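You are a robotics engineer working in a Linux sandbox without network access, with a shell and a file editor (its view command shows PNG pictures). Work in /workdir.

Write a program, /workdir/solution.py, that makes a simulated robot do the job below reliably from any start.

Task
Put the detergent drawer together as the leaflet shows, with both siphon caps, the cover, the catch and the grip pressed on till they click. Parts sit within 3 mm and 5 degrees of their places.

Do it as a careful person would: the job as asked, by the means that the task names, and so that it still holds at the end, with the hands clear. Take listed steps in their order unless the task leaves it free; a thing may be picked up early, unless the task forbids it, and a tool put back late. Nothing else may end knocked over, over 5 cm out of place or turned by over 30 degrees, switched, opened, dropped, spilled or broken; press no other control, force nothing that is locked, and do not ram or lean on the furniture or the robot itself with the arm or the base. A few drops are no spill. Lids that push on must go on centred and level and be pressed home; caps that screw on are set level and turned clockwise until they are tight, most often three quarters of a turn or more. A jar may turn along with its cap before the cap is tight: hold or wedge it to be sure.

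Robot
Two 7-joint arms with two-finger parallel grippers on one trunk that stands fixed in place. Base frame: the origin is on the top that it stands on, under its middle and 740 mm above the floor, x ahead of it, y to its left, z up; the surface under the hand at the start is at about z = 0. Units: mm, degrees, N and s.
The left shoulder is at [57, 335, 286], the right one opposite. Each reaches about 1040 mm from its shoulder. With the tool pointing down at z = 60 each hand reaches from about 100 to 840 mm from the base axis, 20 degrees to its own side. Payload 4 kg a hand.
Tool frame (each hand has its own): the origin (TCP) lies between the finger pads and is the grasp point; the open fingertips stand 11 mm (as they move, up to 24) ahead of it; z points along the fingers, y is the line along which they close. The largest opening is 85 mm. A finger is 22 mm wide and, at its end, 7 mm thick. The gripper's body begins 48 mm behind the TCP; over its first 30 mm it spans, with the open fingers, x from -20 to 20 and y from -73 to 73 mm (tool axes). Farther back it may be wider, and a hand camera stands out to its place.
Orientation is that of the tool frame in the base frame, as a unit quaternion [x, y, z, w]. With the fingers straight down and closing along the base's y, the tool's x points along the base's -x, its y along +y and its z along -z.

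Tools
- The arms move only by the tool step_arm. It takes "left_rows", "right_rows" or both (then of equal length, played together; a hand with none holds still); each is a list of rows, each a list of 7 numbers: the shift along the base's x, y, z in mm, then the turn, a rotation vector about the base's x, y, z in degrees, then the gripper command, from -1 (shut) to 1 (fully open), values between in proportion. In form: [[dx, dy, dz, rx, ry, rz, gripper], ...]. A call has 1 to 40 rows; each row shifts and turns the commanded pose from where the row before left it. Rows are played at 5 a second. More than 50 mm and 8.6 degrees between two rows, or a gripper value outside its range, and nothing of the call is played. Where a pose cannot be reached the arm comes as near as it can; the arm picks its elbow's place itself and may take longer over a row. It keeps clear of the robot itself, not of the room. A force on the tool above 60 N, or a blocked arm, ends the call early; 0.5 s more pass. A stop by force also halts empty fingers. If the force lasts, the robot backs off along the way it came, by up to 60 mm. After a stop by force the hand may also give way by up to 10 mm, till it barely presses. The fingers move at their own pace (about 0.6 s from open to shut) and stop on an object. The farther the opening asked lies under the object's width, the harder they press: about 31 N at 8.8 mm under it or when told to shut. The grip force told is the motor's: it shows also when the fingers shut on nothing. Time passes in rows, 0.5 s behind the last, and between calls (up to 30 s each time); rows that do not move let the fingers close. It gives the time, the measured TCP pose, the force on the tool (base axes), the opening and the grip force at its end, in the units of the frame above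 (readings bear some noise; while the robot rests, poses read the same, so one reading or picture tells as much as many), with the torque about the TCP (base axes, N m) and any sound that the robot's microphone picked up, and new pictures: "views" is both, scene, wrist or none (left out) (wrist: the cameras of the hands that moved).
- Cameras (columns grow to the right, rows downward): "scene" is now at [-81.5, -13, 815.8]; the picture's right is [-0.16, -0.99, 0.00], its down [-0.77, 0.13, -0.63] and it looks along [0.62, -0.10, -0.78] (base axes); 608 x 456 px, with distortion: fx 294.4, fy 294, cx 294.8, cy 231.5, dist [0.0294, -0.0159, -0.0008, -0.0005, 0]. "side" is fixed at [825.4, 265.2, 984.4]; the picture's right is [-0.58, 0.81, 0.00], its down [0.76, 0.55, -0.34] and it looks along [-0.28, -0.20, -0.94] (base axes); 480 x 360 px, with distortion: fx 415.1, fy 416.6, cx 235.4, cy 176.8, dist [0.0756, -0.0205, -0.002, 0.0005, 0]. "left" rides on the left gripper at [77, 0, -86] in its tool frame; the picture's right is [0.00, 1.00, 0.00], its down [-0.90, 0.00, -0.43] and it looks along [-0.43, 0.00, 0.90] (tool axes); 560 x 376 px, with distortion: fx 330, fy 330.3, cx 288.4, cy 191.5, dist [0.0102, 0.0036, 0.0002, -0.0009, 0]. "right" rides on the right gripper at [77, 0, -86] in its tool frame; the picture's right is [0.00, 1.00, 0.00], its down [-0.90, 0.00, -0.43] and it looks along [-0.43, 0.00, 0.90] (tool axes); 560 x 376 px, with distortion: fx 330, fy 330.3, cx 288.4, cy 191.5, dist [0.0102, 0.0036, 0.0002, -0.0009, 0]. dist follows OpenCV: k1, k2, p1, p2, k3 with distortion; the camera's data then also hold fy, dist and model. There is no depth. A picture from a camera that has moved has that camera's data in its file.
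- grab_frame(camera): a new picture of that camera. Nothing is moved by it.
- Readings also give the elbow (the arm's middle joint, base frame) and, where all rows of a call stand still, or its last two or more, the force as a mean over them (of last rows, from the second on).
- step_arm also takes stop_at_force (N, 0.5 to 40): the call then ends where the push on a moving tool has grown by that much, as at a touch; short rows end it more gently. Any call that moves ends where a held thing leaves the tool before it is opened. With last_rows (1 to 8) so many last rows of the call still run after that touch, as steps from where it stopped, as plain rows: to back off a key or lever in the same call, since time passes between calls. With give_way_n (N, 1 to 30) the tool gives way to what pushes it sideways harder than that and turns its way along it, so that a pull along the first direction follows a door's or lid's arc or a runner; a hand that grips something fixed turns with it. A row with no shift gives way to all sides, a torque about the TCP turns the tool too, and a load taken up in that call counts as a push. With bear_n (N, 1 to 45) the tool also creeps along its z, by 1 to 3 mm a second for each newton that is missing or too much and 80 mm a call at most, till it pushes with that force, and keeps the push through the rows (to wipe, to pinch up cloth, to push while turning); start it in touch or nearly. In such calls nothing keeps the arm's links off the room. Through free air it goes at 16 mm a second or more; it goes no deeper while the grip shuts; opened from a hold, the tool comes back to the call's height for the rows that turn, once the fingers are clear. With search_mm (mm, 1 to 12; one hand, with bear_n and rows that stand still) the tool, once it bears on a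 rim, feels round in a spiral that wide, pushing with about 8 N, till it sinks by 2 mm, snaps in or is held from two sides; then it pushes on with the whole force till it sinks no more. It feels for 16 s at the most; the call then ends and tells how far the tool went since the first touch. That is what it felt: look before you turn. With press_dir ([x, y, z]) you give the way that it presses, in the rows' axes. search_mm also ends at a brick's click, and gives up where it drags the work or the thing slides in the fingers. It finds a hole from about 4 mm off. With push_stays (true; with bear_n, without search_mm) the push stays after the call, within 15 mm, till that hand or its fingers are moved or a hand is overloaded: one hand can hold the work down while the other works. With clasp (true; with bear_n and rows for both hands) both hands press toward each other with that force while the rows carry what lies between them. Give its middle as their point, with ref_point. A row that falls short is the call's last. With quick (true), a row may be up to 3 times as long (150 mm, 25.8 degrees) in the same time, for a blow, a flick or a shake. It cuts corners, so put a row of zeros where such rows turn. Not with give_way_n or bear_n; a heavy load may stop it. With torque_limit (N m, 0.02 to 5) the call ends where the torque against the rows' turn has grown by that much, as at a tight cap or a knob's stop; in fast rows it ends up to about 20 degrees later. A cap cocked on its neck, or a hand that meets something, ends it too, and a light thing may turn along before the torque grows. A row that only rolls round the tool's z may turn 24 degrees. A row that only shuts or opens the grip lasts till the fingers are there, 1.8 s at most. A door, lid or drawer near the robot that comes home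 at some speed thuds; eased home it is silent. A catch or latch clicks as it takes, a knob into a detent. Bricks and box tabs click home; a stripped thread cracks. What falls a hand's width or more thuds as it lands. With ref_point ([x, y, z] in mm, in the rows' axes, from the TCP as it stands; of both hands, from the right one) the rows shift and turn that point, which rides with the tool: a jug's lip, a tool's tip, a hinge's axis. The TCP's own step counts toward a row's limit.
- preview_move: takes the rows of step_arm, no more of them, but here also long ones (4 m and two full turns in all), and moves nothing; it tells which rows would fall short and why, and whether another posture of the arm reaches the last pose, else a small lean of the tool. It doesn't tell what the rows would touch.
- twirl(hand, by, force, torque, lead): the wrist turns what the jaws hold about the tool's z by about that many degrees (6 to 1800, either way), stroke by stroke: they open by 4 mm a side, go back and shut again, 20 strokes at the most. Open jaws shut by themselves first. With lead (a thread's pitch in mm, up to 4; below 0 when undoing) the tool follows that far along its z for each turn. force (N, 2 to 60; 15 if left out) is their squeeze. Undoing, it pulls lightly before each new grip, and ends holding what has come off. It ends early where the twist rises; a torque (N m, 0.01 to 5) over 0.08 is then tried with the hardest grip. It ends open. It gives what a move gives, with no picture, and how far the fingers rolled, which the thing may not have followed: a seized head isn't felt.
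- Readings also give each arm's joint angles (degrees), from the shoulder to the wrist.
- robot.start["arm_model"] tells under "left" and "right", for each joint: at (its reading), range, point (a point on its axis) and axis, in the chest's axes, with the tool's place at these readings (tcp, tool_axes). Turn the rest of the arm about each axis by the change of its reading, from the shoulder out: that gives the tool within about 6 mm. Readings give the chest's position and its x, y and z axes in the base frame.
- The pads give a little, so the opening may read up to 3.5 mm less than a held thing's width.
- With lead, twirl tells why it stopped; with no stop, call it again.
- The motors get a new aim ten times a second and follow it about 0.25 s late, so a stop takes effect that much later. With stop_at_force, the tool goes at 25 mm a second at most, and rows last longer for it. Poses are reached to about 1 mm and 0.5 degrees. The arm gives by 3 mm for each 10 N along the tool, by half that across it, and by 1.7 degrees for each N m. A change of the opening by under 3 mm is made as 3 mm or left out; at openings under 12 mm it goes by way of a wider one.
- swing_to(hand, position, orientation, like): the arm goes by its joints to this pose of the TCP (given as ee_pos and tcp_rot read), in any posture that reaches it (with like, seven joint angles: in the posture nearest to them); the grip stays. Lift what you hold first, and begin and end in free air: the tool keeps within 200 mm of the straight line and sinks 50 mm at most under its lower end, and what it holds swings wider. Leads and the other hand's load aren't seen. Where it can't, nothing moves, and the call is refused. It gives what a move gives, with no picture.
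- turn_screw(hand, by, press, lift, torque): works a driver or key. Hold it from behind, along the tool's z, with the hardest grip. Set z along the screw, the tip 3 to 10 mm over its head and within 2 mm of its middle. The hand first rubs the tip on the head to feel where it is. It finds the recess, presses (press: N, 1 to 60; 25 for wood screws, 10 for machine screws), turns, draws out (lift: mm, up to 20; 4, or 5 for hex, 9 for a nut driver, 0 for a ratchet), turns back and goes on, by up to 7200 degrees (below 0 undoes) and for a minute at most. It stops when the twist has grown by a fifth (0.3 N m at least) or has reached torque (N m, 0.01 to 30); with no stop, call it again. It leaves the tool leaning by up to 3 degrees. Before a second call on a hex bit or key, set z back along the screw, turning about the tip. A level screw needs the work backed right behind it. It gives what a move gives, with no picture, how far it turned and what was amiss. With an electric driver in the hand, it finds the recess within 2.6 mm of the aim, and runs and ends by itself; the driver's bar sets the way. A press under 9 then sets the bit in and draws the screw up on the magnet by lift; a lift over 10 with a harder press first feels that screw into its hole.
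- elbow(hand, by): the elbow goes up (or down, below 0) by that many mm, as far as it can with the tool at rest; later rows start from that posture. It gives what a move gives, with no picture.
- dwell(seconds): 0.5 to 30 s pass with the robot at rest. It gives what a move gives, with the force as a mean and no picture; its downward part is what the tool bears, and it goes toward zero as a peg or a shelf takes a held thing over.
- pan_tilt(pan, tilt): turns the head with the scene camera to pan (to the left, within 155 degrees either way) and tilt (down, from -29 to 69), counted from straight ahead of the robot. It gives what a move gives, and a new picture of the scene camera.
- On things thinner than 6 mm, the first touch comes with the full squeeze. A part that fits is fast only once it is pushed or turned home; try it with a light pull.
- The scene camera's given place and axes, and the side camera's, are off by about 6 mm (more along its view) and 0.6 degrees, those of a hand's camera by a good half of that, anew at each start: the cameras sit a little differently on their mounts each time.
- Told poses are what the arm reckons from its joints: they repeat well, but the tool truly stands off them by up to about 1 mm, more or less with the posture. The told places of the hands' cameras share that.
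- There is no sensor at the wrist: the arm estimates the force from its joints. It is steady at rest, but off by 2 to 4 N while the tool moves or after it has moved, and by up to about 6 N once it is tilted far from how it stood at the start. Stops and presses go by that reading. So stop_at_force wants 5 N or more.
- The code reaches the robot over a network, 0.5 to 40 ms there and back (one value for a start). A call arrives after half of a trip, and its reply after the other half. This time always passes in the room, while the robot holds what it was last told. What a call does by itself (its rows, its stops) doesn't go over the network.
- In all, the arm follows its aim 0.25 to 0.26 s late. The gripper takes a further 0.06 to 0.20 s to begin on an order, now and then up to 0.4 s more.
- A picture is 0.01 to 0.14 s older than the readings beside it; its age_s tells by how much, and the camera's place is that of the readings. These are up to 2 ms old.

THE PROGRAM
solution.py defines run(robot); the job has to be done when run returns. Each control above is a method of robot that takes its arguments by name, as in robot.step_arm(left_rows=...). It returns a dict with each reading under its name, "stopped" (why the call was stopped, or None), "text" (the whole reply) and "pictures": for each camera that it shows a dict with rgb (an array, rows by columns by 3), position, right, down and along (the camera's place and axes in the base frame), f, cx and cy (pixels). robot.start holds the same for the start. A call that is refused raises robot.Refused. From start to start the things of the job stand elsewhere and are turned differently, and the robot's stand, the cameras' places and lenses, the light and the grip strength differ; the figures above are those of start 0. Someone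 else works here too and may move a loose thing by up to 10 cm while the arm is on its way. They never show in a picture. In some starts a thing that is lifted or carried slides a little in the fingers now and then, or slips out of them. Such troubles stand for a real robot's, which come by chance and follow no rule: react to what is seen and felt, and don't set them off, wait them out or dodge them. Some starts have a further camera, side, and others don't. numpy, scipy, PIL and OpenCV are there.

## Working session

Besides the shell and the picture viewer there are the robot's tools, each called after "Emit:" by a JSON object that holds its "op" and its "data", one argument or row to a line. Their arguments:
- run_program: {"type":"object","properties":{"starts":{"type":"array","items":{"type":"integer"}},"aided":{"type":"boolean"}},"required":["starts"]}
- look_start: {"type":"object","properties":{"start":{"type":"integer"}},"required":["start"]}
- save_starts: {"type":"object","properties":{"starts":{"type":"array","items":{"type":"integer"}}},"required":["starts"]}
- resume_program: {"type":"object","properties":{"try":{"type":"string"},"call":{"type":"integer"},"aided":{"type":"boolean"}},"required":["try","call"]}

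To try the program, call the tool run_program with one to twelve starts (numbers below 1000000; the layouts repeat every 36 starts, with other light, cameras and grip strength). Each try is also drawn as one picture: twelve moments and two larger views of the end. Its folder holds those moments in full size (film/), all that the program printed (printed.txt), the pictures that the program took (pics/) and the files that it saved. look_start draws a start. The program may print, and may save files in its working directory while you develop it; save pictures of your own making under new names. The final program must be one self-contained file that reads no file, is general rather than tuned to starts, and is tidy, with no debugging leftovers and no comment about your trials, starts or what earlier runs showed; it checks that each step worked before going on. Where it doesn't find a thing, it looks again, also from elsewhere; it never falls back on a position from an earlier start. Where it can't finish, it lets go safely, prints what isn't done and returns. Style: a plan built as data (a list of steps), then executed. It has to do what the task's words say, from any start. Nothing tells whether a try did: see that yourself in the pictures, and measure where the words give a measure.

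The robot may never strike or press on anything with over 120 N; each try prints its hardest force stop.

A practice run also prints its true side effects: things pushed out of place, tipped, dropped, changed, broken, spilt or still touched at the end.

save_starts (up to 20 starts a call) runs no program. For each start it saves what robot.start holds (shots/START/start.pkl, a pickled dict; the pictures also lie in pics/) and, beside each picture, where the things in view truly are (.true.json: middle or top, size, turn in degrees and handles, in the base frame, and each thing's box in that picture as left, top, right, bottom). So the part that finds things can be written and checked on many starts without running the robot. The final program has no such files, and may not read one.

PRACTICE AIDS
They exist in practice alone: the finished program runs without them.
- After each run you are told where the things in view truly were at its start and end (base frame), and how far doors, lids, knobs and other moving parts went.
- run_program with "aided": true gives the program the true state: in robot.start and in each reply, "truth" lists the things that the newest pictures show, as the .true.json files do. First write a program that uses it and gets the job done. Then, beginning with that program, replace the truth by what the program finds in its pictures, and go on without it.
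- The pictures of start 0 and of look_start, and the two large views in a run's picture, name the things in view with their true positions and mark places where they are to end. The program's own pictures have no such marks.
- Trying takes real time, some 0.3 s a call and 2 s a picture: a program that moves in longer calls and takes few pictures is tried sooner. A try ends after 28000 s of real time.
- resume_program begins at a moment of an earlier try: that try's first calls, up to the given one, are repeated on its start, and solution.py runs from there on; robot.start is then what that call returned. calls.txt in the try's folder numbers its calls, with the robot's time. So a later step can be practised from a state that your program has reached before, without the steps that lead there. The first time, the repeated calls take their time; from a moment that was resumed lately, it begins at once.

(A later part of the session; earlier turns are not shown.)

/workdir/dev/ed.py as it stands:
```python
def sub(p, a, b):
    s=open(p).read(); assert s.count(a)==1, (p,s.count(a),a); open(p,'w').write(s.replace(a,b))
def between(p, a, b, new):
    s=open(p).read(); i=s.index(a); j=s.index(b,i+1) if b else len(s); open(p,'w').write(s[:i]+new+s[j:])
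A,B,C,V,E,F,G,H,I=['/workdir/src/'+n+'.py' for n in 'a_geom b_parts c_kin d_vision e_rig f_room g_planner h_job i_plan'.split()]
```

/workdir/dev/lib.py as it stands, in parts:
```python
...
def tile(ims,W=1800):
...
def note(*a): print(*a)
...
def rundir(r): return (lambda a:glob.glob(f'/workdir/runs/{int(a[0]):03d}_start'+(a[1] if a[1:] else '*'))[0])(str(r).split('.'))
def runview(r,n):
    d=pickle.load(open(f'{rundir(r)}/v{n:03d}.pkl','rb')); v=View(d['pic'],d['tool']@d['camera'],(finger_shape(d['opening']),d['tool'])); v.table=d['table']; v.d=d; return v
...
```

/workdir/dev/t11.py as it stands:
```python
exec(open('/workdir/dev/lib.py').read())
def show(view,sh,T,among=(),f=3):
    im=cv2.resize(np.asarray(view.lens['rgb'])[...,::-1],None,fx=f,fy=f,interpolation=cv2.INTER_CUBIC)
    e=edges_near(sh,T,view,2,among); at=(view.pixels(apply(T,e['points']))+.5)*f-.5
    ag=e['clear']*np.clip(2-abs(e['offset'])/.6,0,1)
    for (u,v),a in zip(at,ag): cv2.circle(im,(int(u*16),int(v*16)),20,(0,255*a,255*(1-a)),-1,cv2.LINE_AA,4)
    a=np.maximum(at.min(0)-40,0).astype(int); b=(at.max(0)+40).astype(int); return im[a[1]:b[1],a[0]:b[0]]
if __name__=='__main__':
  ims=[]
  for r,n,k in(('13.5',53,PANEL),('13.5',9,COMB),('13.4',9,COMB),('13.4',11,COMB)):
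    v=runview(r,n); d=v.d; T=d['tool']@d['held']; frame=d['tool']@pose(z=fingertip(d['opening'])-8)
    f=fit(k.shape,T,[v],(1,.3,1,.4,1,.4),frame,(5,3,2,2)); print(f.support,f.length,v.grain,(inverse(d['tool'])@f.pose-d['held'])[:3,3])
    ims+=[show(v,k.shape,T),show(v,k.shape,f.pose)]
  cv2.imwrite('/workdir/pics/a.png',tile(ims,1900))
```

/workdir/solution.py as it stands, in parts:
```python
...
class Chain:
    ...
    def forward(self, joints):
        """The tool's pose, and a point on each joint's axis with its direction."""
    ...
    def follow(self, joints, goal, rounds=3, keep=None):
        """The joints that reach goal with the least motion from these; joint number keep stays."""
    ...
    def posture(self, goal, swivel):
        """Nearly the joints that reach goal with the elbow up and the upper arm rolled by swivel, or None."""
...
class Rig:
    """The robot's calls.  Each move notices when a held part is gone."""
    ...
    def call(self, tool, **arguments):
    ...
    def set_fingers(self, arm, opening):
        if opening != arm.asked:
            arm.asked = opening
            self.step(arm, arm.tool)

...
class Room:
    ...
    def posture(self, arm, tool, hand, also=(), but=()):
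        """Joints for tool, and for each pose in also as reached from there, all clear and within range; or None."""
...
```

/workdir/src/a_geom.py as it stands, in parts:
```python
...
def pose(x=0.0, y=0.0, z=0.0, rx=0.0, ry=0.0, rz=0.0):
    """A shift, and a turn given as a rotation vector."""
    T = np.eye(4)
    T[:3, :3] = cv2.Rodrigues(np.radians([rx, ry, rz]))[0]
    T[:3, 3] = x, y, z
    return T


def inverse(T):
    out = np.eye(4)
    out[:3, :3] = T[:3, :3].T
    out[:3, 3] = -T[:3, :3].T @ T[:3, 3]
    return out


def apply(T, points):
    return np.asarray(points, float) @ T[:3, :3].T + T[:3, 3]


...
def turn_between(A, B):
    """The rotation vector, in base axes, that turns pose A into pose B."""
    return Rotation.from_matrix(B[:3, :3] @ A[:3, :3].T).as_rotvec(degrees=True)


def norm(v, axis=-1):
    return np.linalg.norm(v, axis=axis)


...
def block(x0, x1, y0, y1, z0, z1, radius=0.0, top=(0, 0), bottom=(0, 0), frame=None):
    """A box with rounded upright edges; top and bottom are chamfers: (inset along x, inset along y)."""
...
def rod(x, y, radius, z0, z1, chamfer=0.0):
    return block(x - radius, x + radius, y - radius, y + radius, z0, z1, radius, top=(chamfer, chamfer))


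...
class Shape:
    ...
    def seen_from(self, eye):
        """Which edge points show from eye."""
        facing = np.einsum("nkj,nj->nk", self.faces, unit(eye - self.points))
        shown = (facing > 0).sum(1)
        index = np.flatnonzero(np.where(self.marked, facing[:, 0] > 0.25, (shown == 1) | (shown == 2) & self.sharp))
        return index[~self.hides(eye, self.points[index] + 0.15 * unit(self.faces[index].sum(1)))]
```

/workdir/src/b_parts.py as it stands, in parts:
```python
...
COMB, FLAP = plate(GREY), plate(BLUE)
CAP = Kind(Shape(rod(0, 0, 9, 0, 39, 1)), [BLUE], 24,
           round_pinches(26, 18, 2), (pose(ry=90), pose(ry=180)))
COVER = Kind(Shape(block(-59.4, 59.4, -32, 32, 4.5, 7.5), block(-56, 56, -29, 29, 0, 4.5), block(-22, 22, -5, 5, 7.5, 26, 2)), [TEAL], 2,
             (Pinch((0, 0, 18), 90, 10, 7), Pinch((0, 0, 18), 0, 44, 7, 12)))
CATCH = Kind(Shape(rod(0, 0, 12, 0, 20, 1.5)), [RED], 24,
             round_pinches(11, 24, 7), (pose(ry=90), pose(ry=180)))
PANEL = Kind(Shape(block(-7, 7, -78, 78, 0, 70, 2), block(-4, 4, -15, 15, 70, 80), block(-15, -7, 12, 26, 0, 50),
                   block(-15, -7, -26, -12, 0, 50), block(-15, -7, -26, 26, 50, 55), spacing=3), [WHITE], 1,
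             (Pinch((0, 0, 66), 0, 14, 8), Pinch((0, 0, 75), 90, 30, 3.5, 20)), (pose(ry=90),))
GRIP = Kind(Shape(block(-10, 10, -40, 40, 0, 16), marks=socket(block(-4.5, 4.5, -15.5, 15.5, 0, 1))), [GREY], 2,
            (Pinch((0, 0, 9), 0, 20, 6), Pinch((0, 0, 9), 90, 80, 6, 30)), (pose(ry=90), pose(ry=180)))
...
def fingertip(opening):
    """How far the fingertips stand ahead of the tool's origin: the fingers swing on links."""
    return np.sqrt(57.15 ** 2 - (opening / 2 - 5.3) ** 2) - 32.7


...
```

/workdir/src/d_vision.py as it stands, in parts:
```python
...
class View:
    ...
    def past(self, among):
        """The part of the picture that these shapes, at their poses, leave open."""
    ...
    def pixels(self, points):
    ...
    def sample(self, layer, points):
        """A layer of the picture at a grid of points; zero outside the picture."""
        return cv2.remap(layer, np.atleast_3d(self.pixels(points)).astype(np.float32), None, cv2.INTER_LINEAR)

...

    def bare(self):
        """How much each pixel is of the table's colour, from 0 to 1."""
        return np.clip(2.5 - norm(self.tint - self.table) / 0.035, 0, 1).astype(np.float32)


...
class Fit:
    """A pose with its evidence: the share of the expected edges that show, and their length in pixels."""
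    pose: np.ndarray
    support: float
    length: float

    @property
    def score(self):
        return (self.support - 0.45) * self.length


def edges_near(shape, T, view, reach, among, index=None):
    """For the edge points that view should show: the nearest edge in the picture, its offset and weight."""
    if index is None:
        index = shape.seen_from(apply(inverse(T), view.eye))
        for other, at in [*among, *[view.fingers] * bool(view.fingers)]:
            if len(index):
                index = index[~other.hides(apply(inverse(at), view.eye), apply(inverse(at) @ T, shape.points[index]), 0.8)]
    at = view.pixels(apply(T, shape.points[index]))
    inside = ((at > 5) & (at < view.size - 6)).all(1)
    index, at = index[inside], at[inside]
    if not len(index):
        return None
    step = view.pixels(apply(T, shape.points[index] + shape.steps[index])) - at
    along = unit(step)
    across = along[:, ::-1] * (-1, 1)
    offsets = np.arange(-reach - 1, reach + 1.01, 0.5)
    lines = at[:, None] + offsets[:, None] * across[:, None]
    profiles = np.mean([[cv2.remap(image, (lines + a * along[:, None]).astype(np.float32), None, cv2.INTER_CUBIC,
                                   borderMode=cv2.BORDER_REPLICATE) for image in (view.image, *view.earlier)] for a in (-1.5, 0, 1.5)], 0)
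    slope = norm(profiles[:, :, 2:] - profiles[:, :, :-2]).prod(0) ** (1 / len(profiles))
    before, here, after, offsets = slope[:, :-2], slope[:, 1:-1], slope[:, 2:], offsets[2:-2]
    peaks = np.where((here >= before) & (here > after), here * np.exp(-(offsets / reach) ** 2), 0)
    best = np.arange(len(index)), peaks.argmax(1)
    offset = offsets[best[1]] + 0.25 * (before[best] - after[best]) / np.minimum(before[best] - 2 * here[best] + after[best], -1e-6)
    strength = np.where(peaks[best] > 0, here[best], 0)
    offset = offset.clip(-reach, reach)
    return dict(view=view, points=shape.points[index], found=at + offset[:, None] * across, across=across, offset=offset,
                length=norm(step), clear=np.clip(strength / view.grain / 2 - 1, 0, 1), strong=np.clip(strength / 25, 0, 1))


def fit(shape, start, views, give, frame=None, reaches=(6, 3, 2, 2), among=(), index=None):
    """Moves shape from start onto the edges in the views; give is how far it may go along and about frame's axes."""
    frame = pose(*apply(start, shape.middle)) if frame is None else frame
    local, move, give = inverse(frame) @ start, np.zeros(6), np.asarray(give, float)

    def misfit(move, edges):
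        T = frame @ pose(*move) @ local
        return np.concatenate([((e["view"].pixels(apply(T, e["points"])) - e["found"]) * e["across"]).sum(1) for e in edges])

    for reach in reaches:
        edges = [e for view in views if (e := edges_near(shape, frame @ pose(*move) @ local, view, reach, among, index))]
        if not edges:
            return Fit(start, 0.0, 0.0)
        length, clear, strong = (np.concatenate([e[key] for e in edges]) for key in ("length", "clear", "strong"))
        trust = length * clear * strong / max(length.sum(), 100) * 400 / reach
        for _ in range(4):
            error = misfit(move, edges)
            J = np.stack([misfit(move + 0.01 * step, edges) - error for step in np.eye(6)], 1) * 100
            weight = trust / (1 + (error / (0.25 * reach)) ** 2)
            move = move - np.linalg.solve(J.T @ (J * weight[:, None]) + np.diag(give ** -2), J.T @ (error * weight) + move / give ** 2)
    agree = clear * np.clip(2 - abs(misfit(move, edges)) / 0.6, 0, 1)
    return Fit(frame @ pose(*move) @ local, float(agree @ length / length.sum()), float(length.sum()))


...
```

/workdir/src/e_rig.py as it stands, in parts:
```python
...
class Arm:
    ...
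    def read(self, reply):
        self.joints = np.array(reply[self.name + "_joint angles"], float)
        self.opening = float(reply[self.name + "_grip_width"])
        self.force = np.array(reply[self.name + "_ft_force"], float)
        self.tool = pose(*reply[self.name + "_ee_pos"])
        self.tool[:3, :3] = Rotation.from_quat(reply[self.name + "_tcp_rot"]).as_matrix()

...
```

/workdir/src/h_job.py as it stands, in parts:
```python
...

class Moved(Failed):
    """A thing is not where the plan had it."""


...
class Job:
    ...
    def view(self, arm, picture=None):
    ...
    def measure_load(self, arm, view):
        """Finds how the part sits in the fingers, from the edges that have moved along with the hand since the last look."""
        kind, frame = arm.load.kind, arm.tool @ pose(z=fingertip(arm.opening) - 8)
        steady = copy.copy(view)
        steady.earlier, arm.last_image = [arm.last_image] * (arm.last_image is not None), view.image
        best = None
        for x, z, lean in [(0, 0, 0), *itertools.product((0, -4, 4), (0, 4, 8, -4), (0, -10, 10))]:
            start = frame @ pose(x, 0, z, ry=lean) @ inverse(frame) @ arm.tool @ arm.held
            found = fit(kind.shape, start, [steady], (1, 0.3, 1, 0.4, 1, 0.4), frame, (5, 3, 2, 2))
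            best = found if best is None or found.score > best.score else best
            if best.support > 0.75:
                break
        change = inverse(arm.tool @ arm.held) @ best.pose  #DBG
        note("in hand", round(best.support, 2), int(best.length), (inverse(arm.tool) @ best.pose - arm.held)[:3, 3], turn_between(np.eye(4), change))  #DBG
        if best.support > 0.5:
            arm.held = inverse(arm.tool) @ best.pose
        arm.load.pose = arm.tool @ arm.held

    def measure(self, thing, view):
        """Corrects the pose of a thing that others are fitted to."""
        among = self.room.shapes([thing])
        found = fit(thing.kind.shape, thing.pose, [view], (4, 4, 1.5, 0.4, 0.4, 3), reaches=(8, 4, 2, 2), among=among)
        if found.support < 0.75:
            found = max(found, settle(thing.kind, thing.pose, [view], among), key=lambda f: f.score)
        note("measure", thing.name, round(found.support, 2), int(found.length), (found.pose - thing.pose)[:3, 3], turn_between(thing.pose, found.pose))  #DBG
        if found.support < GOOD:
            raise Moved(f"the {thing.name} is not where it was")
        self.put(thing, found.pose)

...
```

View /workdir/pics/a.png

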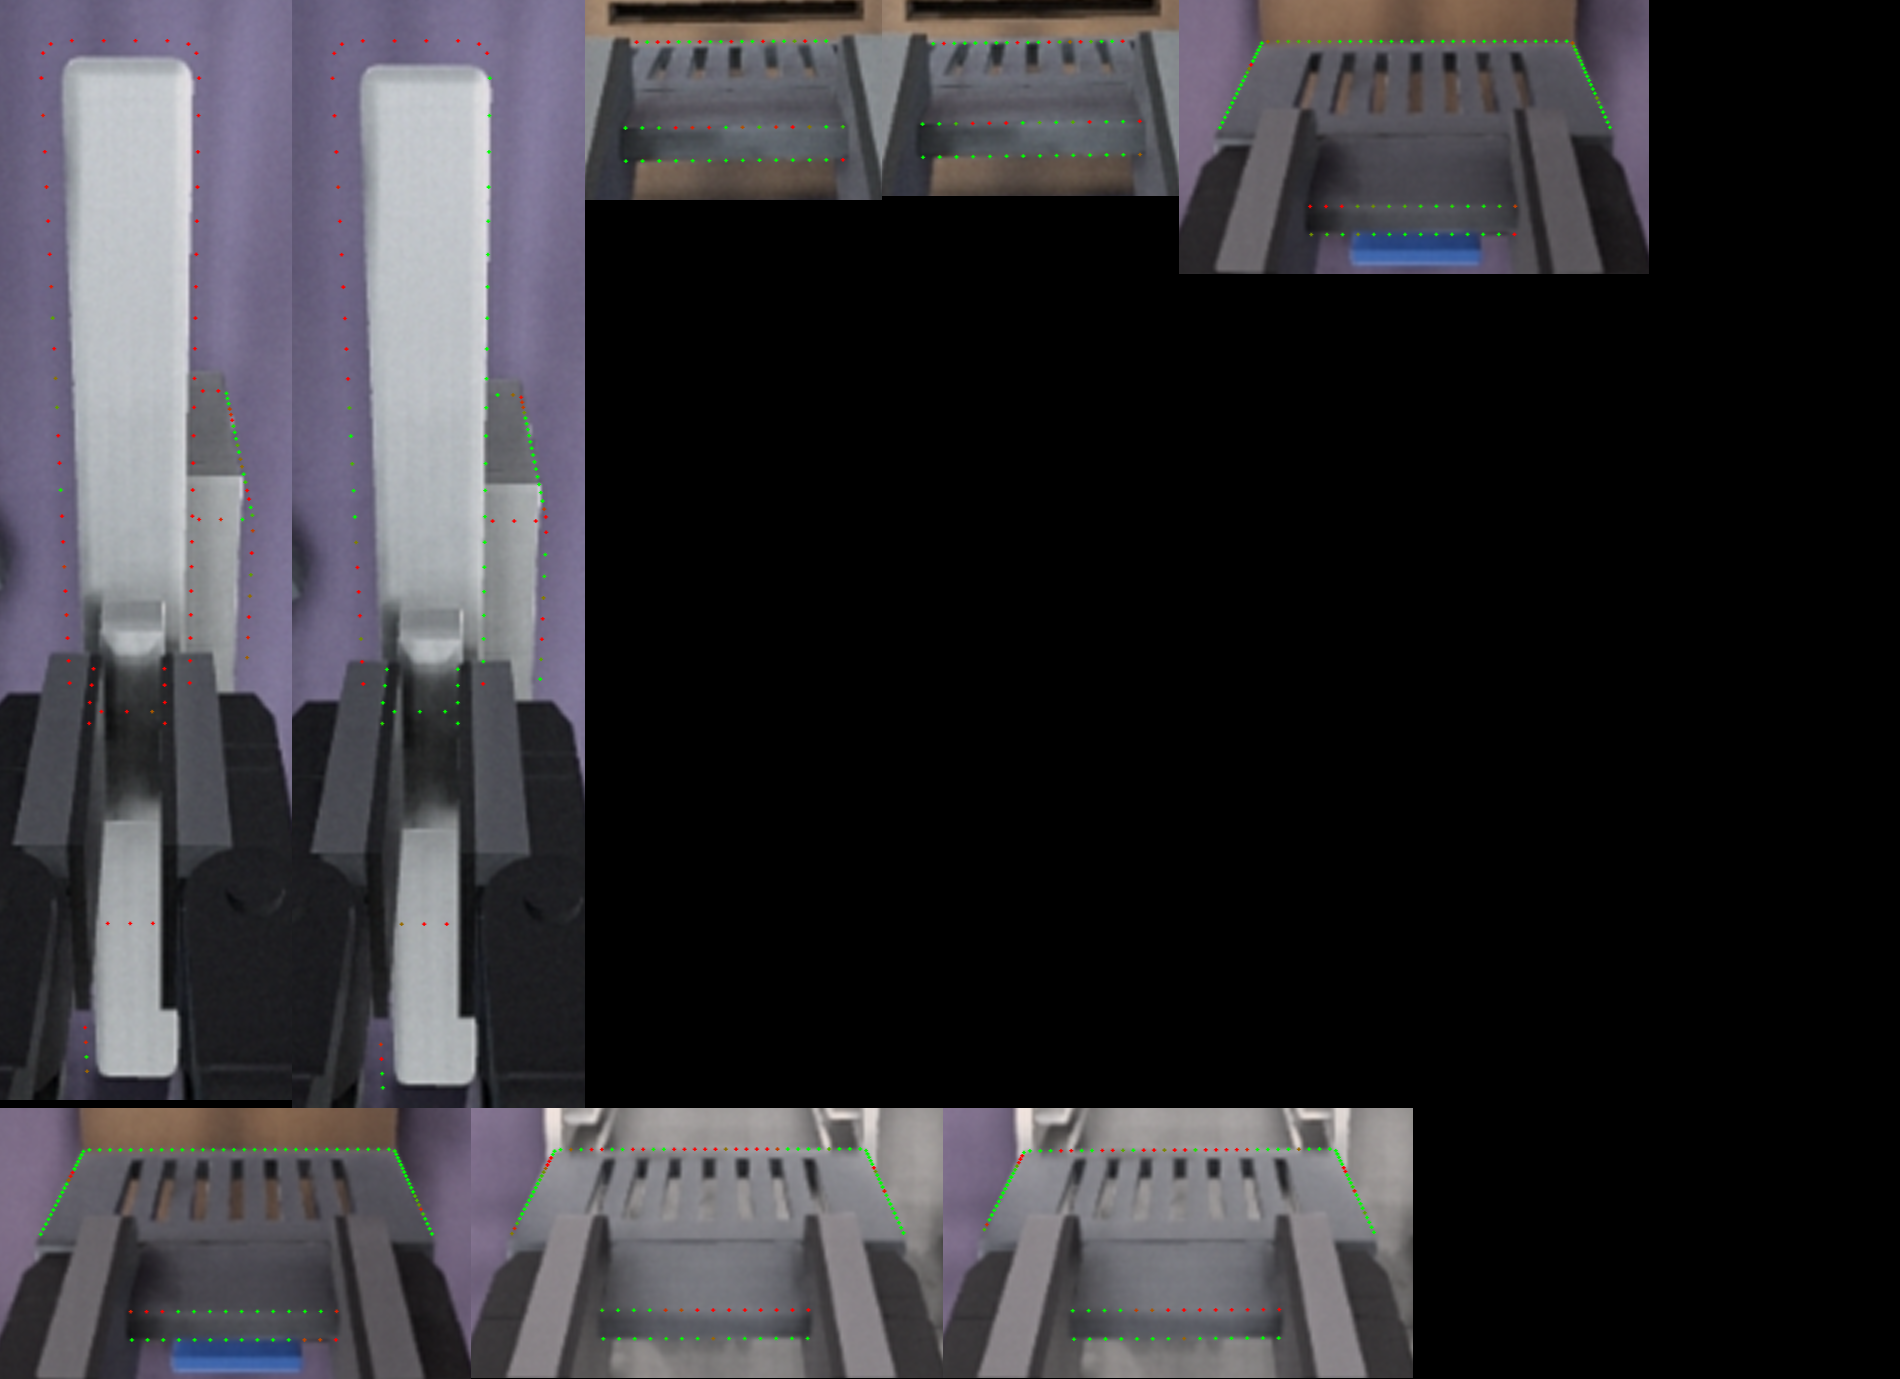

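```bash
cd /workdir && cp -r src bak/src_02 && python - <<'EOF'
exec(open('/workdir/dev/ed.py').read())
sub(V,'''    def bare(self):''','''    def edge_field(self):
        """For each pixel the nearby edge, as a vector of twice its normal's angle; only edges that the earlier images share."""
        fields = []
        for image in (self.image, *self.earlier):
            gx, gy = (cv2.Sobel(image, -1, *order) / 8 for order in ((1, 0), (0, 1)))
            size = np.hypot(norm(gx), norm(gy))
            weight = (size > 0.8 * cv2.dilate(size, np.ones((3, 3)))) * self.open / (size ** 2 + 40)
            fields.append(cv2.GaussianBlur(np.dstack([(gx * gx - gy * gy).sum(-1) * weight, (2 * gx * gy).sum(-1) * weight]), (0, 0), 1.2))
        return np.where((norm(fields[0]) < norm(fields[-1]))[..., None], fields[0], fields[-1])

    def bare(self):''')
sub(V,'''    """A pose with its evidence: the share of the expected edges that show, and their length in pixels."""
    pose: np.ndarray
    support: float
    length: float
''','''    """A pose, the share of the expected edges that show, their length in pixels, and that of the plain ones among them."""
    pose: np.ndarray
    support: float
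    length: float
    evidence: float = 0.0
''')
sub(V,'''    return Fit(frame @ pose(*move) @ local, float(agree @ length / length.sum()), float(length.sum()))
''','''    return Fit(frame @ pose(*move) @ local, agree @ length / length.sum(), length.sum(), (agree * np.sqrt(strong)) @ length)


def fit_widely(shape, start, view, give, frame, ranges, among=()):
    """The fit near start, unless one of the moves that ranges span (along and about frame's axes) leads to a clearly better one."""
    index = shape.seen_from(apply(inverse(start), view.eye))
    at = view.pixels(apply(start, shape.points[index]))
    index = index[((at > -30) & (at < view.size + 30)).all(1)]
    if not len(index):
        return Fit(start, 0.0, 0.0)
    index = index[::len(index) // 250 + 1]
    points = apply(start, shape.points[index])
    step = view.pixels(apply(start, shape.points[index] + shape.steps[index])) - view.pixels(points)
    normals = np.c_[step[:, 1] ** 2 - step[:, 0] ** 2, -2 * step[:, 0] * step[:, 1]] / (norm(step)[:, None] + 1e-6)
    moves = np.array(list(itertools.product(*ranges)), float)
    turned = apply(inverse(frame), points) @ Rotation.from_rotvec(moves[:, 3:], degrees=True).as_matrix().transpose(0, 2, 1)
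    field = view.edge_field() * view.past(among)[..., None]
    scores = (view.sample(field, apply(frame, turned + moves[:, None, :3]).astype(np.float32)) * normals).sum((1, 2))
    peaks = np.flatnonzero(scores == ndimage.maximum_filter(scores.reshape([len(r) for r in ranges]), 5).ravel())
    starts = [frame @ pose(*moves[k]) @ inverse(frame) @ start for k in peaks[np.argsort(-scores[peaks])[:4]]]
    fits = [fit(shape, T, [view], give, frame, (3, 2, 2), among) for T in (start, *starts)]
    away = [norm(apply(f.pose, shape.corners) - apply(start, shape.corners)).max() for f in fits]
    return max(zip(fits, away), key=lambda pair: pair[0].evidence * (1 - 0.035 * np.sqrt(pair[1])))[0]
''')
between(H,'''        best = None
        for x, z, lean in''','''        change = ''','''        best = fit_widely(kind.shape, arm.tool @ arm.held, steady, (1, 0.3, 1, 0.4, 1, 0.4), frame, IN_HAND)
''')
sub(H,'''class Moved(''','''# The moves along and about the axes that are searched, for a part between the pads and for a thing on the table.
IN_HAND = np.arange(-12, 12.1, 1), [0], np.arange(-6, 16.1, 1.5), [0], np.arange(-21, 21.1, 1), [0]
ON_TABLE = np.arange(-12, 12.1, 1), np.arange(-12, 12.1, 1), (-2, 0, 2), [0], [0], np.arange(-4.5, 4.6, 0.75)


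class Moved(''')
between(H,'''        found = fit(thing.kind.shape, thing.pose, [view], (4, 4''','''        note("measure"''','''        frame = thing.pose @ pose(*thing.kind.shape.middle)
        found = fit_widely(thing.kind.shape, thing.pose, view, (3, 3, 1.5, 0.4, 0.4, 2), frame, ON_TABLE, among)
''')
EOF
cat > dev/t12.py <<'EOF'
__name__='x'; exec(open('/workdir/dev/t11.py').read())
K={'powder comb':COMB,'liquid flap':FLAP,'first siphon cap':CAP,'second siphon cap':CAP,'softener cover':COVER,'release catch':CATCH,'front panel':PANEL,'grip':GRIP}
ims=[]
for r in sys.argv[1].split(','):
  last=None
  for f in sorted(glob.glob(rundir(r)+'/v*.pkl')):
    n=int(f[-7:-4]); v=runview(r,n); d=v.d
    if not d['load']: last=None; continue
    k=K[d['load']]
    if last is None: held=d['held']
    v.earlier=[last]*(last is not None); last=v.image
    frame=d['tool']@pose(z=fingertip(d['opening'])-8); t=time.time(); T=d['tool']@held
    f=fit_widely(k.shape,T,v,(1,.3,1,.4,1,.4),frame,IN_HAND); t=time.time()-t
    ch=inverse(frame)@f.pose@inverse(T)@frame
    print(r,n,d['load'],round(f.support,2),int(f.length),int(f.evidence),ch[:3,3],turn_between(np.eye(4),ch),round(t,2)); held=inverse(d['tool'])@f.pose
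    if len(sys.argv)>2 and str(n) in sys.argv[2].split(','): ims.append(show(v,k.shape,f.pose))
if ims: cv2.imwrite('/workdir/pics/a.png',tile(ims,1900))
EOF
python dev/t12.py 13.4; python dev/t12.py 13.5 9,10,11,53,54,56,42
```

```text
13.4 9 powder comb 0.87 315 197 [ 0.47  0.02 -0.37] [-0.13 -0.5  -0.12] 0.96
13.4 10 powder comb 0.9 315 200 [ 0.13 -0.06 -0.15] [ 0.07 -0.18 -0.  ] 0.56
13.4 11 powder comb 0.71 315 162 [ 0.06 -0.07 -0.05] [ 0.26 -0.11 -0.07] 0.65
13.4 12 powder comb 0.66 313 143 [-0.    0.05 -0.04] [ 0.06 -0.08 -0.07] 0.71
13.4 13 powder comb 0.7 309 156 [ 0.1  -0.03 -0.25] [ 0.07 -1.12  0.02] 0.69
13.4 16 liquid flap 0.94 349 274 [-0.09 -0.08  0.79] [-0.02 -1.45 -0.05] 0.61
13.4 17 liquid flap 0.78 333 248 [ 0.04 -0.01 -0.63] [-0.09  0.08  0.08] 0.74
13.4 18 liquid flap 0.8 334 253 [ 0.09  0.01 -0.41] [-0.01  0.02 -0.01] 0.73
13.4 19 liquid flap 0.78 350 238 [ 0.2  -0.01  0.68] [-0.04 -0.41 -0.07] 0.73
13.4 23 first siphon cap 0.9 144 130 [-0.61 -0.1   1.21] [ 0.04 -0.34 -0.05] 0.45
13.4 24 first siphon cap 0.9 144 129 [-0.09  0.    0.15] [-0.04  0.11  0.03] 0.37
13.4 26 first siphon cap 0.97 131 123 [-2.16  0.14  2.94] [ 0.07  1.29 -0.01] 0.29
13.4 27 first siphon cap 0.96 130 122 [ 0.05 -0.   -0.14] [-0.08  0.34  0.  ] 0.34
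13.4 28 first siphon cap 0.93 130 115 [ 0.49 -0.26 -0.8 ] [-0.27  0.1   0.03] 0.38
13.4 29 first siphon cap 0.86 142 117 [-6.91  0.08  7.34] [-0.6   6.34  0.06] 0.52
13.4 33 second siphon cap 0.95 161 142 [-3.91 -0.31  3.03] [ 0.21  5.38 -0.02] 0.3
13.4 34 second siphon cap 0.95 156 146 [0.21 0.12 0.02] [-0.13 -0.58  0.02] 0.3
13.4 35 second siphon cap 0.95 153 142 [ 0.44  0.28 -0.55] [-0.02 -0.2  -0.1 ] 0.43
13.4 36 second siphon cap 0.86 154 97 [-0.21  0.15  0.25] [ 0.06 -0.35 -0.11] 0.37
13.5 9 powder comb 0.82 269 172 [-11.23   0.13   4.69] [ 0.09 14.74 -0.29] 0.91
13.5 10 powder comb 0.86 269 162 [ 0.1   0.09 -0.09] [-0.23 -0.2  -0.05] 0.77
13.5 11 powder comb 0.77 278 184 [-10.71   0.45  -1.84] [-0.3  -5.26 -0.23] 0.67
13.5 12 powder comb 0.72 254 116 [-0.12  0.01 -0.14] [ 0.17  0.15 -0.22] 0.86
13.5 15 liquid flap 0.92 225 184 [-0.26 -0.   -0.15] [-0.13 -0.3   0.18] 0.67
13.5 16 liquid flap 0.97 225 188 [-0.09  0.    0.08] [-0.06  0.03  0.08] 0.74
13.5 17 liquid flap 1.0 225 196 [-0.16  0.    0.19] [-0.06  0.1   0.08] 0.87
13.5 18 liquid flap 1.0 224 217 [-0.07  0.    0.11] [ 0.02  0.01 -0.02] 0.74
13.5 22 first siphon cap 0.72 164 114 [-6.77 -0.16 14.67] [ 0.22 -8.67  0.36] 0.32
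13.5 23 first siphon cap 0.76 181 125 [-1.01  0.03  2.7 ] [-0.07 -0.79 -0.11] 0.33
13.5 25 first siphon cap 0.92 133 122 [-0.24 -0.18 -0.38] [ 0.38  0.89 -0.  ] 0.32
13.5 26 first siphon cap 0.95 135 127 [-0.19  0.17  0.11] [ 0.47  0.36 -0.01] 0.33
13.5 27 first siphon cap 0.99 137 128 [-0.43 -0.05  0.47] [-0.02  0.35  0.01] 0.41
13.5 28 first siphon cap 0.86 137 107 [ 0.35  0.06 -0.37] [-0.09  0.26  0.  ] 0.39
13.5 32 second siphon cap 0.94 150 125 [-2.27 -0.23  5.07] [ 0.2  -1.94 -0.14] 0.34
13.5 33 second siphon cap 0.94 150 134 [-0.1   0.03 -0.15] [ 0.01  0.63 -0.02] 0.49
13.5 35 second siphon cap 0.96 144 135 [-4.77 -0.01  4.49] [ 0.3   4.25 -0.  ] 0.34
13.5 36 second siphon cap 0.94 144 129 [ 0.37 -0.05 -0.42] [ 0.24 -0.15 -0.01] 0.34
13.5 37 second siphon cap 0.81 148 112 [ 0.63 -0.05 -0.71] [ 0.03 -0.27  0.01] 0.34
13.5 38 second siphon cap 0.88 141 108 [ 0.75 -0.01 -1.11] [-0.28  0.09  0.04] 0.34
13.5 41 softener cover 0.75 963 643 [-0.53  0.11  0.25] [-0.01  0.38 -0.06] 0.79
13.5 42 softener cover 0.84 953 687 [ 0.09 -0.07  1.37] [ 0.07 -0.01  0.2 ] 0.66
13.5 43 softener cover 0.77 946 699 [ 0.04 -0.07  0.98] [ 0.09 -0.31 -0.06] 0.66
13.5 44 softener cover 0.76 943 693 [-0.12  0.04  0.04] [-0.04 -0.46 -0.06] 0.75
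13.5 47 release catch 0.96 158 137 [ 3.02  0.01 -3.16] [  0.06 -14.03   0.01] 0.24
13.5 48 release catch 1.0 158 151 [ 0.04 -0.01  0.01] [ 0.08 -0.21  0.02] 0.28
13.5 49 release catch 1.0 158 156 [ 0.05  0.04 -0.05] [ 0.1  -0.17  0.03] 0.27
13.5 50 release catch 1.0 159 151 [-0.    0.02 -0.05] [ 0.05 -0.18  0.01] 0.27
13.5 53 front panel 0.87 641 541 [-1.03  0.03 15.99] [ 0.08 -3.93 -0.02] 0.92
13.5 54 front panel 0.96 675 621 [-0.98 -0.14  2.61] [-0.34  3.23 -0.01] 0.84
13.5 55 front panel 0.94 680 620 [-0.08 -0.14 -0.03] [-0.33  0.1  -0.06] 0.87
13.5 56 front panel 0.93 679 618 [ 0.06 -0.08  0.18] [-0.2  -0.13 -0.01] 0.85
13.5 57 front panel 0.88 675 539 [-0.18  0.01 -0.32] [-0.15  0.24  0.23] 0.7
13.5 60 grip 0.95 416 334 [-0.34  0.03  0.35] [ 0.02  0.07 -0.15] 0.53
13.5 61 grip 0.95 416 326 [0.01 0.03 0.09] [ 0.01 -0.11 -0.07] 0.53
```

View /workdir/pics/a.png

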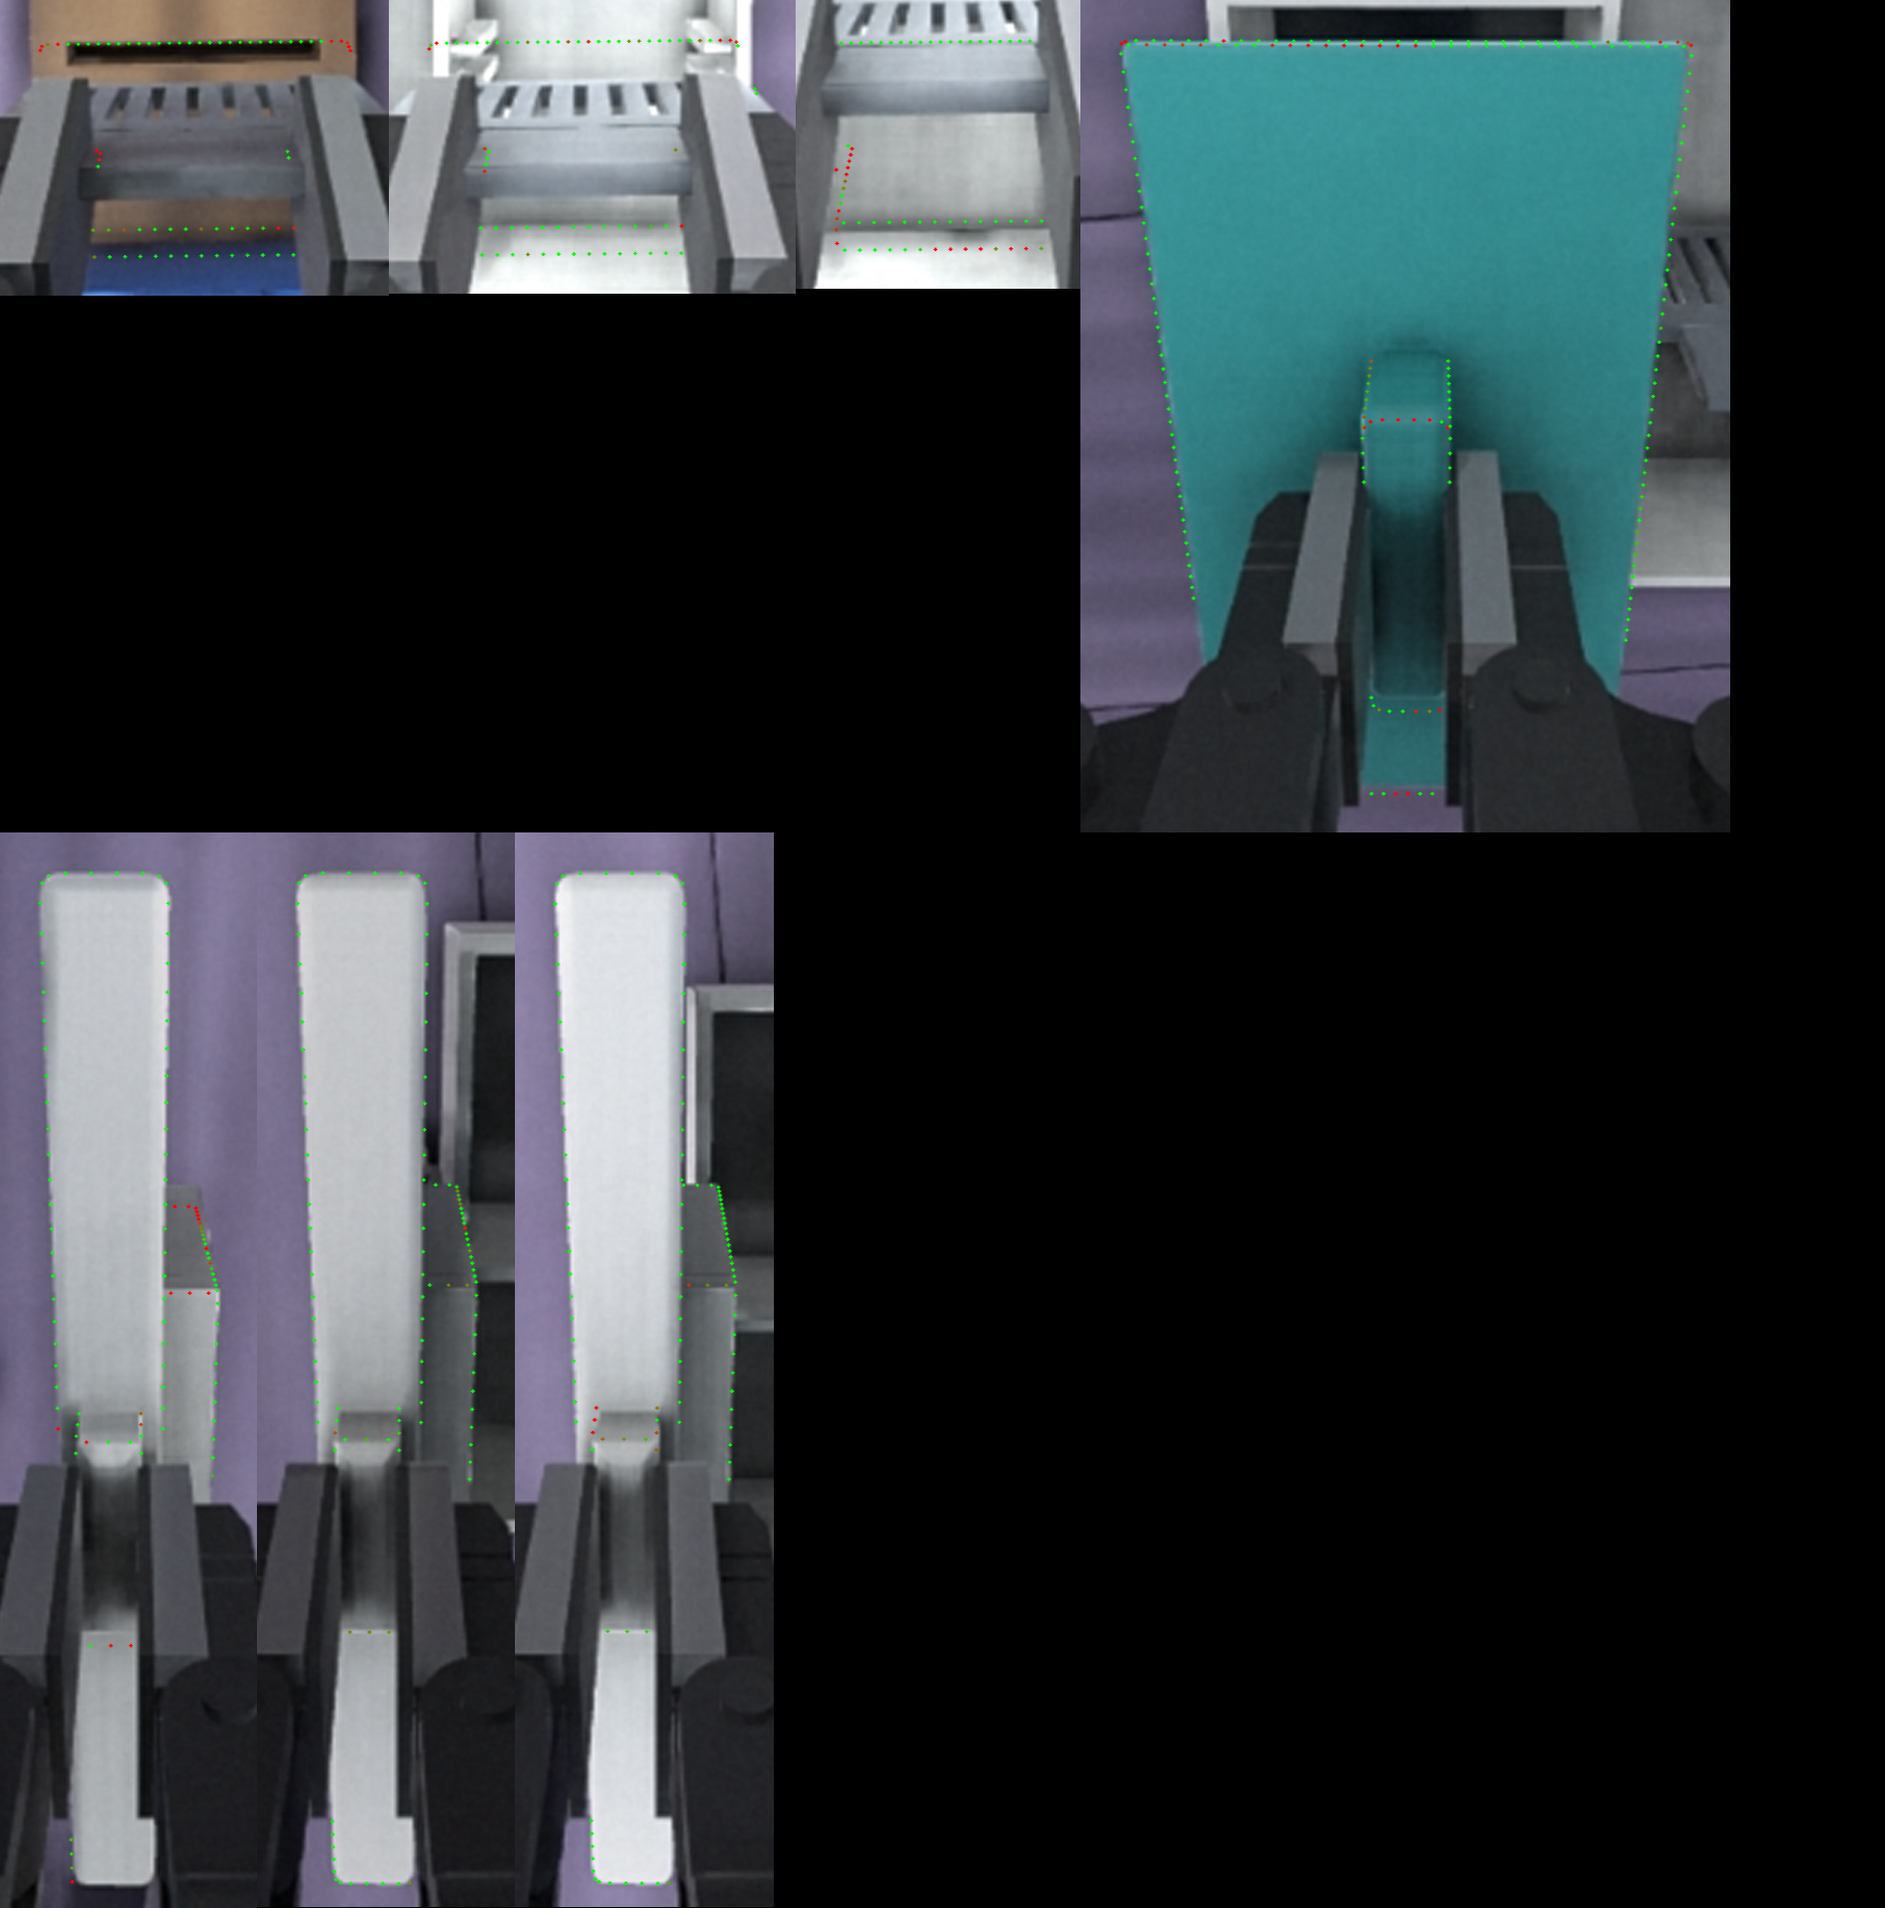

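```bash
cd /workdir && python - <<'EOF'
exec(open('/workdir/dev/ed.py').read())
sub(V,"slope = norm(profiles[:, :, 2:] - profiles[:, :, :-2]).prod(0) ** (1 / len(profiles))","slope = 1 / np.mean(1 / (norm(profiles[:, :, 2:] - profiles[:, :, :-2]) + 0.01), 0)")
sub(V,"""pair[0].evidence * (1 - 0.035 * np.sqrt(pair[1])))[0]""","""pair[0].evidence / max(pair[0].length, fits[0].length, 1) - 0.03 * np.sqrt(pair[1]))[0]""")
sub(B,"block(-59.4, 59.4, -32, 32, 4.5, 7.5)","block(-59, 59, -32, 32, 4.5, 7.5)")
sub(B,"rod(0, 0, 12, 0, 20, 1.5)","rod(0, 0, 11.85, 0, 20, 1.5)")
sub(H,"np.arange(-6, 16.1, 1.5)","np.arange(-6, 21.1, 1.5)")
sub('dev/t12.py',"v.earlier=[last]*(last is not None); last=v.image","v.earlier=[last]*(last is not None); last=v.image\n    if not v.earlier: continue")
sub('dev/t12.py',"(1,.3,1,.4,1,.4)","(.25,.1,.6,.15,.3,.15)")
sub('dev/t12.py',"; held=inverse(d['tool'])@f.pose","; print(end='') if norm(ch[:3,3])<3 else (held:=inverse(d['tool'])@f.pose)")
sub('dev/t12.py',"d['load'],","d['load'],d['opening'],")
EOF
python dev/t12.py 13.4; python dev/t12.py 13.5 9,10,11,53,54,56,42,23,33
```

```text
13.4 10 powder comb 28.1 0.87 314 188 [ 0.15 -0.01  0.09] [ 0.01 -0.63 -0.01] 1.25
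13.4 11 powder comb 28.1 0.67 314 146 [ 0.04 -0.03  0.25] [ 0.06 -0.36 -0.  ] 0.82
13.4 12 powder comb 28.1 0.73 314 146 [ 0.04 -0.01  0.21] [ 0.03 -0.3  -0.  ] 0.88
13.4 13 powder comb 28.1 0.72 314 125 [0.09 0.   0.33] [ 0.01 -0.01 -0.01] 0.89
13.4 17 liquid flap 28.1 0.79 333 248 [-0.12 -0.01  0.36] [ 0.   -1.25  0.01] 0.75
13.4 18 liquid flap 28.1 0.82 335 254 [-0.25  0.   -0.37] [ 0.   -0.94 -0.01] 1.06
13.4 19 liquid flap 28.1 0.74 336 203 [-0.29  0.02 -0.4 ] [-0.02 -0.8  -0.01] 0.67
13.4 24 first siphon cap 18.1 0.87 145 126 [-0.44 -0.04  0.94] [ 0.03 -0.23 -0.03] 0.25
13.4 27 first siphon cap 18.1 0.93 127 114 [0.02 0.04 0.21] [-0.03 -0.06  0.  ] 0.24
13.4 28 first siphon cap 18.1 0.97 125 115 [ 0.11 -0.05 -0.01] [-0.06  0.02  0.  ] 0.36
13.4 29 first siphon cap 18.1 0.95 125 115 [ 0.07 -0.01 -0.41] [-0.02  0.09  0.  ] 0.39
13.4 34 second siphon cap 18.1 0.91 149 132 [-0.81 -0.06  1.15] [ 0.11 -0.76 -0.04] 0.27
13.4 35 second siphon cap 18.1 0.96 150 139 [-0.38  0.05  0.32] [-0.02 -0.32 -0.  ] 0.24
13.4 36 second siphon cap 18.1 0.72 147 77 [-0.05  0.03 -0.23] [-0.02 -0.03  0.01] 0.25
13.5 10 powder comb 28.1 0.93 222 150 [-0.06  0.    0.13] [ 0.07 -0.78 -0.1 ] 0.76
13.5 11 powder comb 28.1 0.97 222 181 [-0.06  0.    0.2 ] [ 0.06 -0.85 -0.09] 0.51
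13.5 12 powder comb 28.1 0.91 222 173 [-0.04  0.    0.06] [ 0.06 -0.8  -0.09] 0.47
13.5 16 liquid flap 28.1 0.96 226 183 [-0.12 -0.   -0.36] [-0.05 -0.27  0.07] 0.47
13.5 17 liquid flap 28.1 1.0 226 195 [-0.14 -0.   -0.36] [-0.07 -0.18  0.1 ] 0.6
13.5 18 liquid flap 28.1 1.0 226 208 [-0.14 -0.   -0.34] [-0.06 -0.19  0.09] 0.5
13.5 23 first siphon cap 17.3 0.89 109 94 [-0.47 -0.03  0.18] [0.03 0.63 0.02] 0.27
13.5 26 first siphon cap 18.0 0.96 133 125 [ 0.16 -0.16 -0.82] [0.29 0.48 0.  ] 0.25
13.5 27 first siphon cap 18.0 0.96 137 123 [-1.85 -0.14  1.32] [0.22 2.36 0.01] 0.25
13.5 28 first siphon cap 18.0 0.68 132 82 [-0.07 -0.16 -0.38] [ 0.2  -0.02  0.  ] 0.25
13.5 33 second siphon cap 18.0 0.92 152 132 [-2.7  -0.12  4.23] [ 0.09  2.95 -0.04] 0.29
13.5 36 second siphon cap 18.0 0.93 135 122 [-0.15  0.01 -0.51] [ 0.1  -0.06 -0.  ] 0.25
13.5 37 second siphon cap 18.0 0.97 138 124 [-0.02 -0.08 -0.71] [0.14 0.05 0.  ] 0.25
13.5 38 second siphon cap 18.0 0.85 136 105 [ 0.1  -0.06 -1.06] [0.08 0.28 0.  ] 0.25
13.5 42 softener cover 10.1 0.86 953 685 [-0.08  0.01  1.46] [-0.   -0.02  0.02] 0.59
13.5 43 softener cover 10.1 0.82 944 729 [-0.06 -0.04  2.68] [0.05 0.09 0.03] 0.5
13.5 44 softener cover 10.1 0.8 946 712 [-0.18 -0.02  2.81] [ 0.03 -0.02  0.02] 0.48
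13.5 48 release catch 23.6 0.96 144 132 [-0.43 -0.07 -0.18] [ 0.03 -0.11 -0.  ] 0.19
13.5 49 release catch 23.6 0.98 144 139 [-0.42 -0.07 -0.17] [ 0.02 -0.1  -0.  ] 0.19
13.5 50 release catch 23.6 0.94 144 129 [-0.44 -0.03 -0.2 ] [ 0.   -0.12 -0.  ] 0.19
13.5 54 front panel 7.9 0.94 678 611 [-1.1  -0.01 18.26] [-0.05 -0.35 -0.01] 0.7
13.5 55 front panel 7.9 0.93 677 611 [-0.01 -0.05  0.18] [-0.06 -0.12 -0.09] 0.59
13.5 56 front panel 7.9 0.89 677 589 [ 0.01 -0.05  0.16] [-0.08 -0.12 -0.09] 0.59
13.5 57 front panel 7.9 0.75 676 471 [-0.15 -0.02  0.14] [-0.07 -0.18  0.1 ] 0.74
13.5 61 grip 20.0 0.96 421 326 [-0.23  0.01  0.23] [ 0.    0.01 -0.07] 0.67
```

```bash
cd /workdir && cat > /tmp/e.py <<'EOF'

def run(robot):
    np.set_printoptions(precision=1, suppress=True, linewidth=220)
    rig = Rig(robot); arm = rig.arms[0]
    def sw(q, tag=''):
        q = np.array(q, float); goal = arm.chain.forward(q)[0]; t0 = rig.t
        try:
            r = rig.call("swing_to", hand=arm.name, position=goal[:3, 3].tolist(), like=q.tolist(), orientation=Rotation.from_matrix(goal[:3, :3]).as_quat().tolist())
            rig.t = r['clock']; print(tag, q, goal[:3,3], '->', arm.joints - q, r['stopped'], round(rig.t - t0, 1))
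        except robot.Refused as e: print(tag, q, goal[:3,3], 'REFUSED', e)
    rig.t = 0
    for j5, j6, j7 in ((0,40,0),(0,15,0),(0,8,0),(0,3,0),(0,0,0),(0,-3,0),(0,-10,0),(0,-30,0),(0,30,0),(60,5,-60),(-60,-5,60),(-138,-4.6,56),(-32,4.9,-56),(-150,-15,40),(-60,25,-74),(0,40,0)):
        sw([10,10,0,100,j5,j6,j7])
    rig.set_fingers(arm, 0)
    for x, y, z in ((250,300,100),(250,300,60),(250,300,45),(250,300,35),(250,300,30),(250,300,60),(300,330,32),(250,300,100)):
        T = pose(x,y,z,ry=180); q = arm.chain.follow(arm.chain.posture(T,0),T,2,keep=2); sw(q,'low')
def trace(*a): pass
def note(*a): pass
EOF
cat src/*.py /tmp/e.py > solution.py
```

```text
(no output)
```

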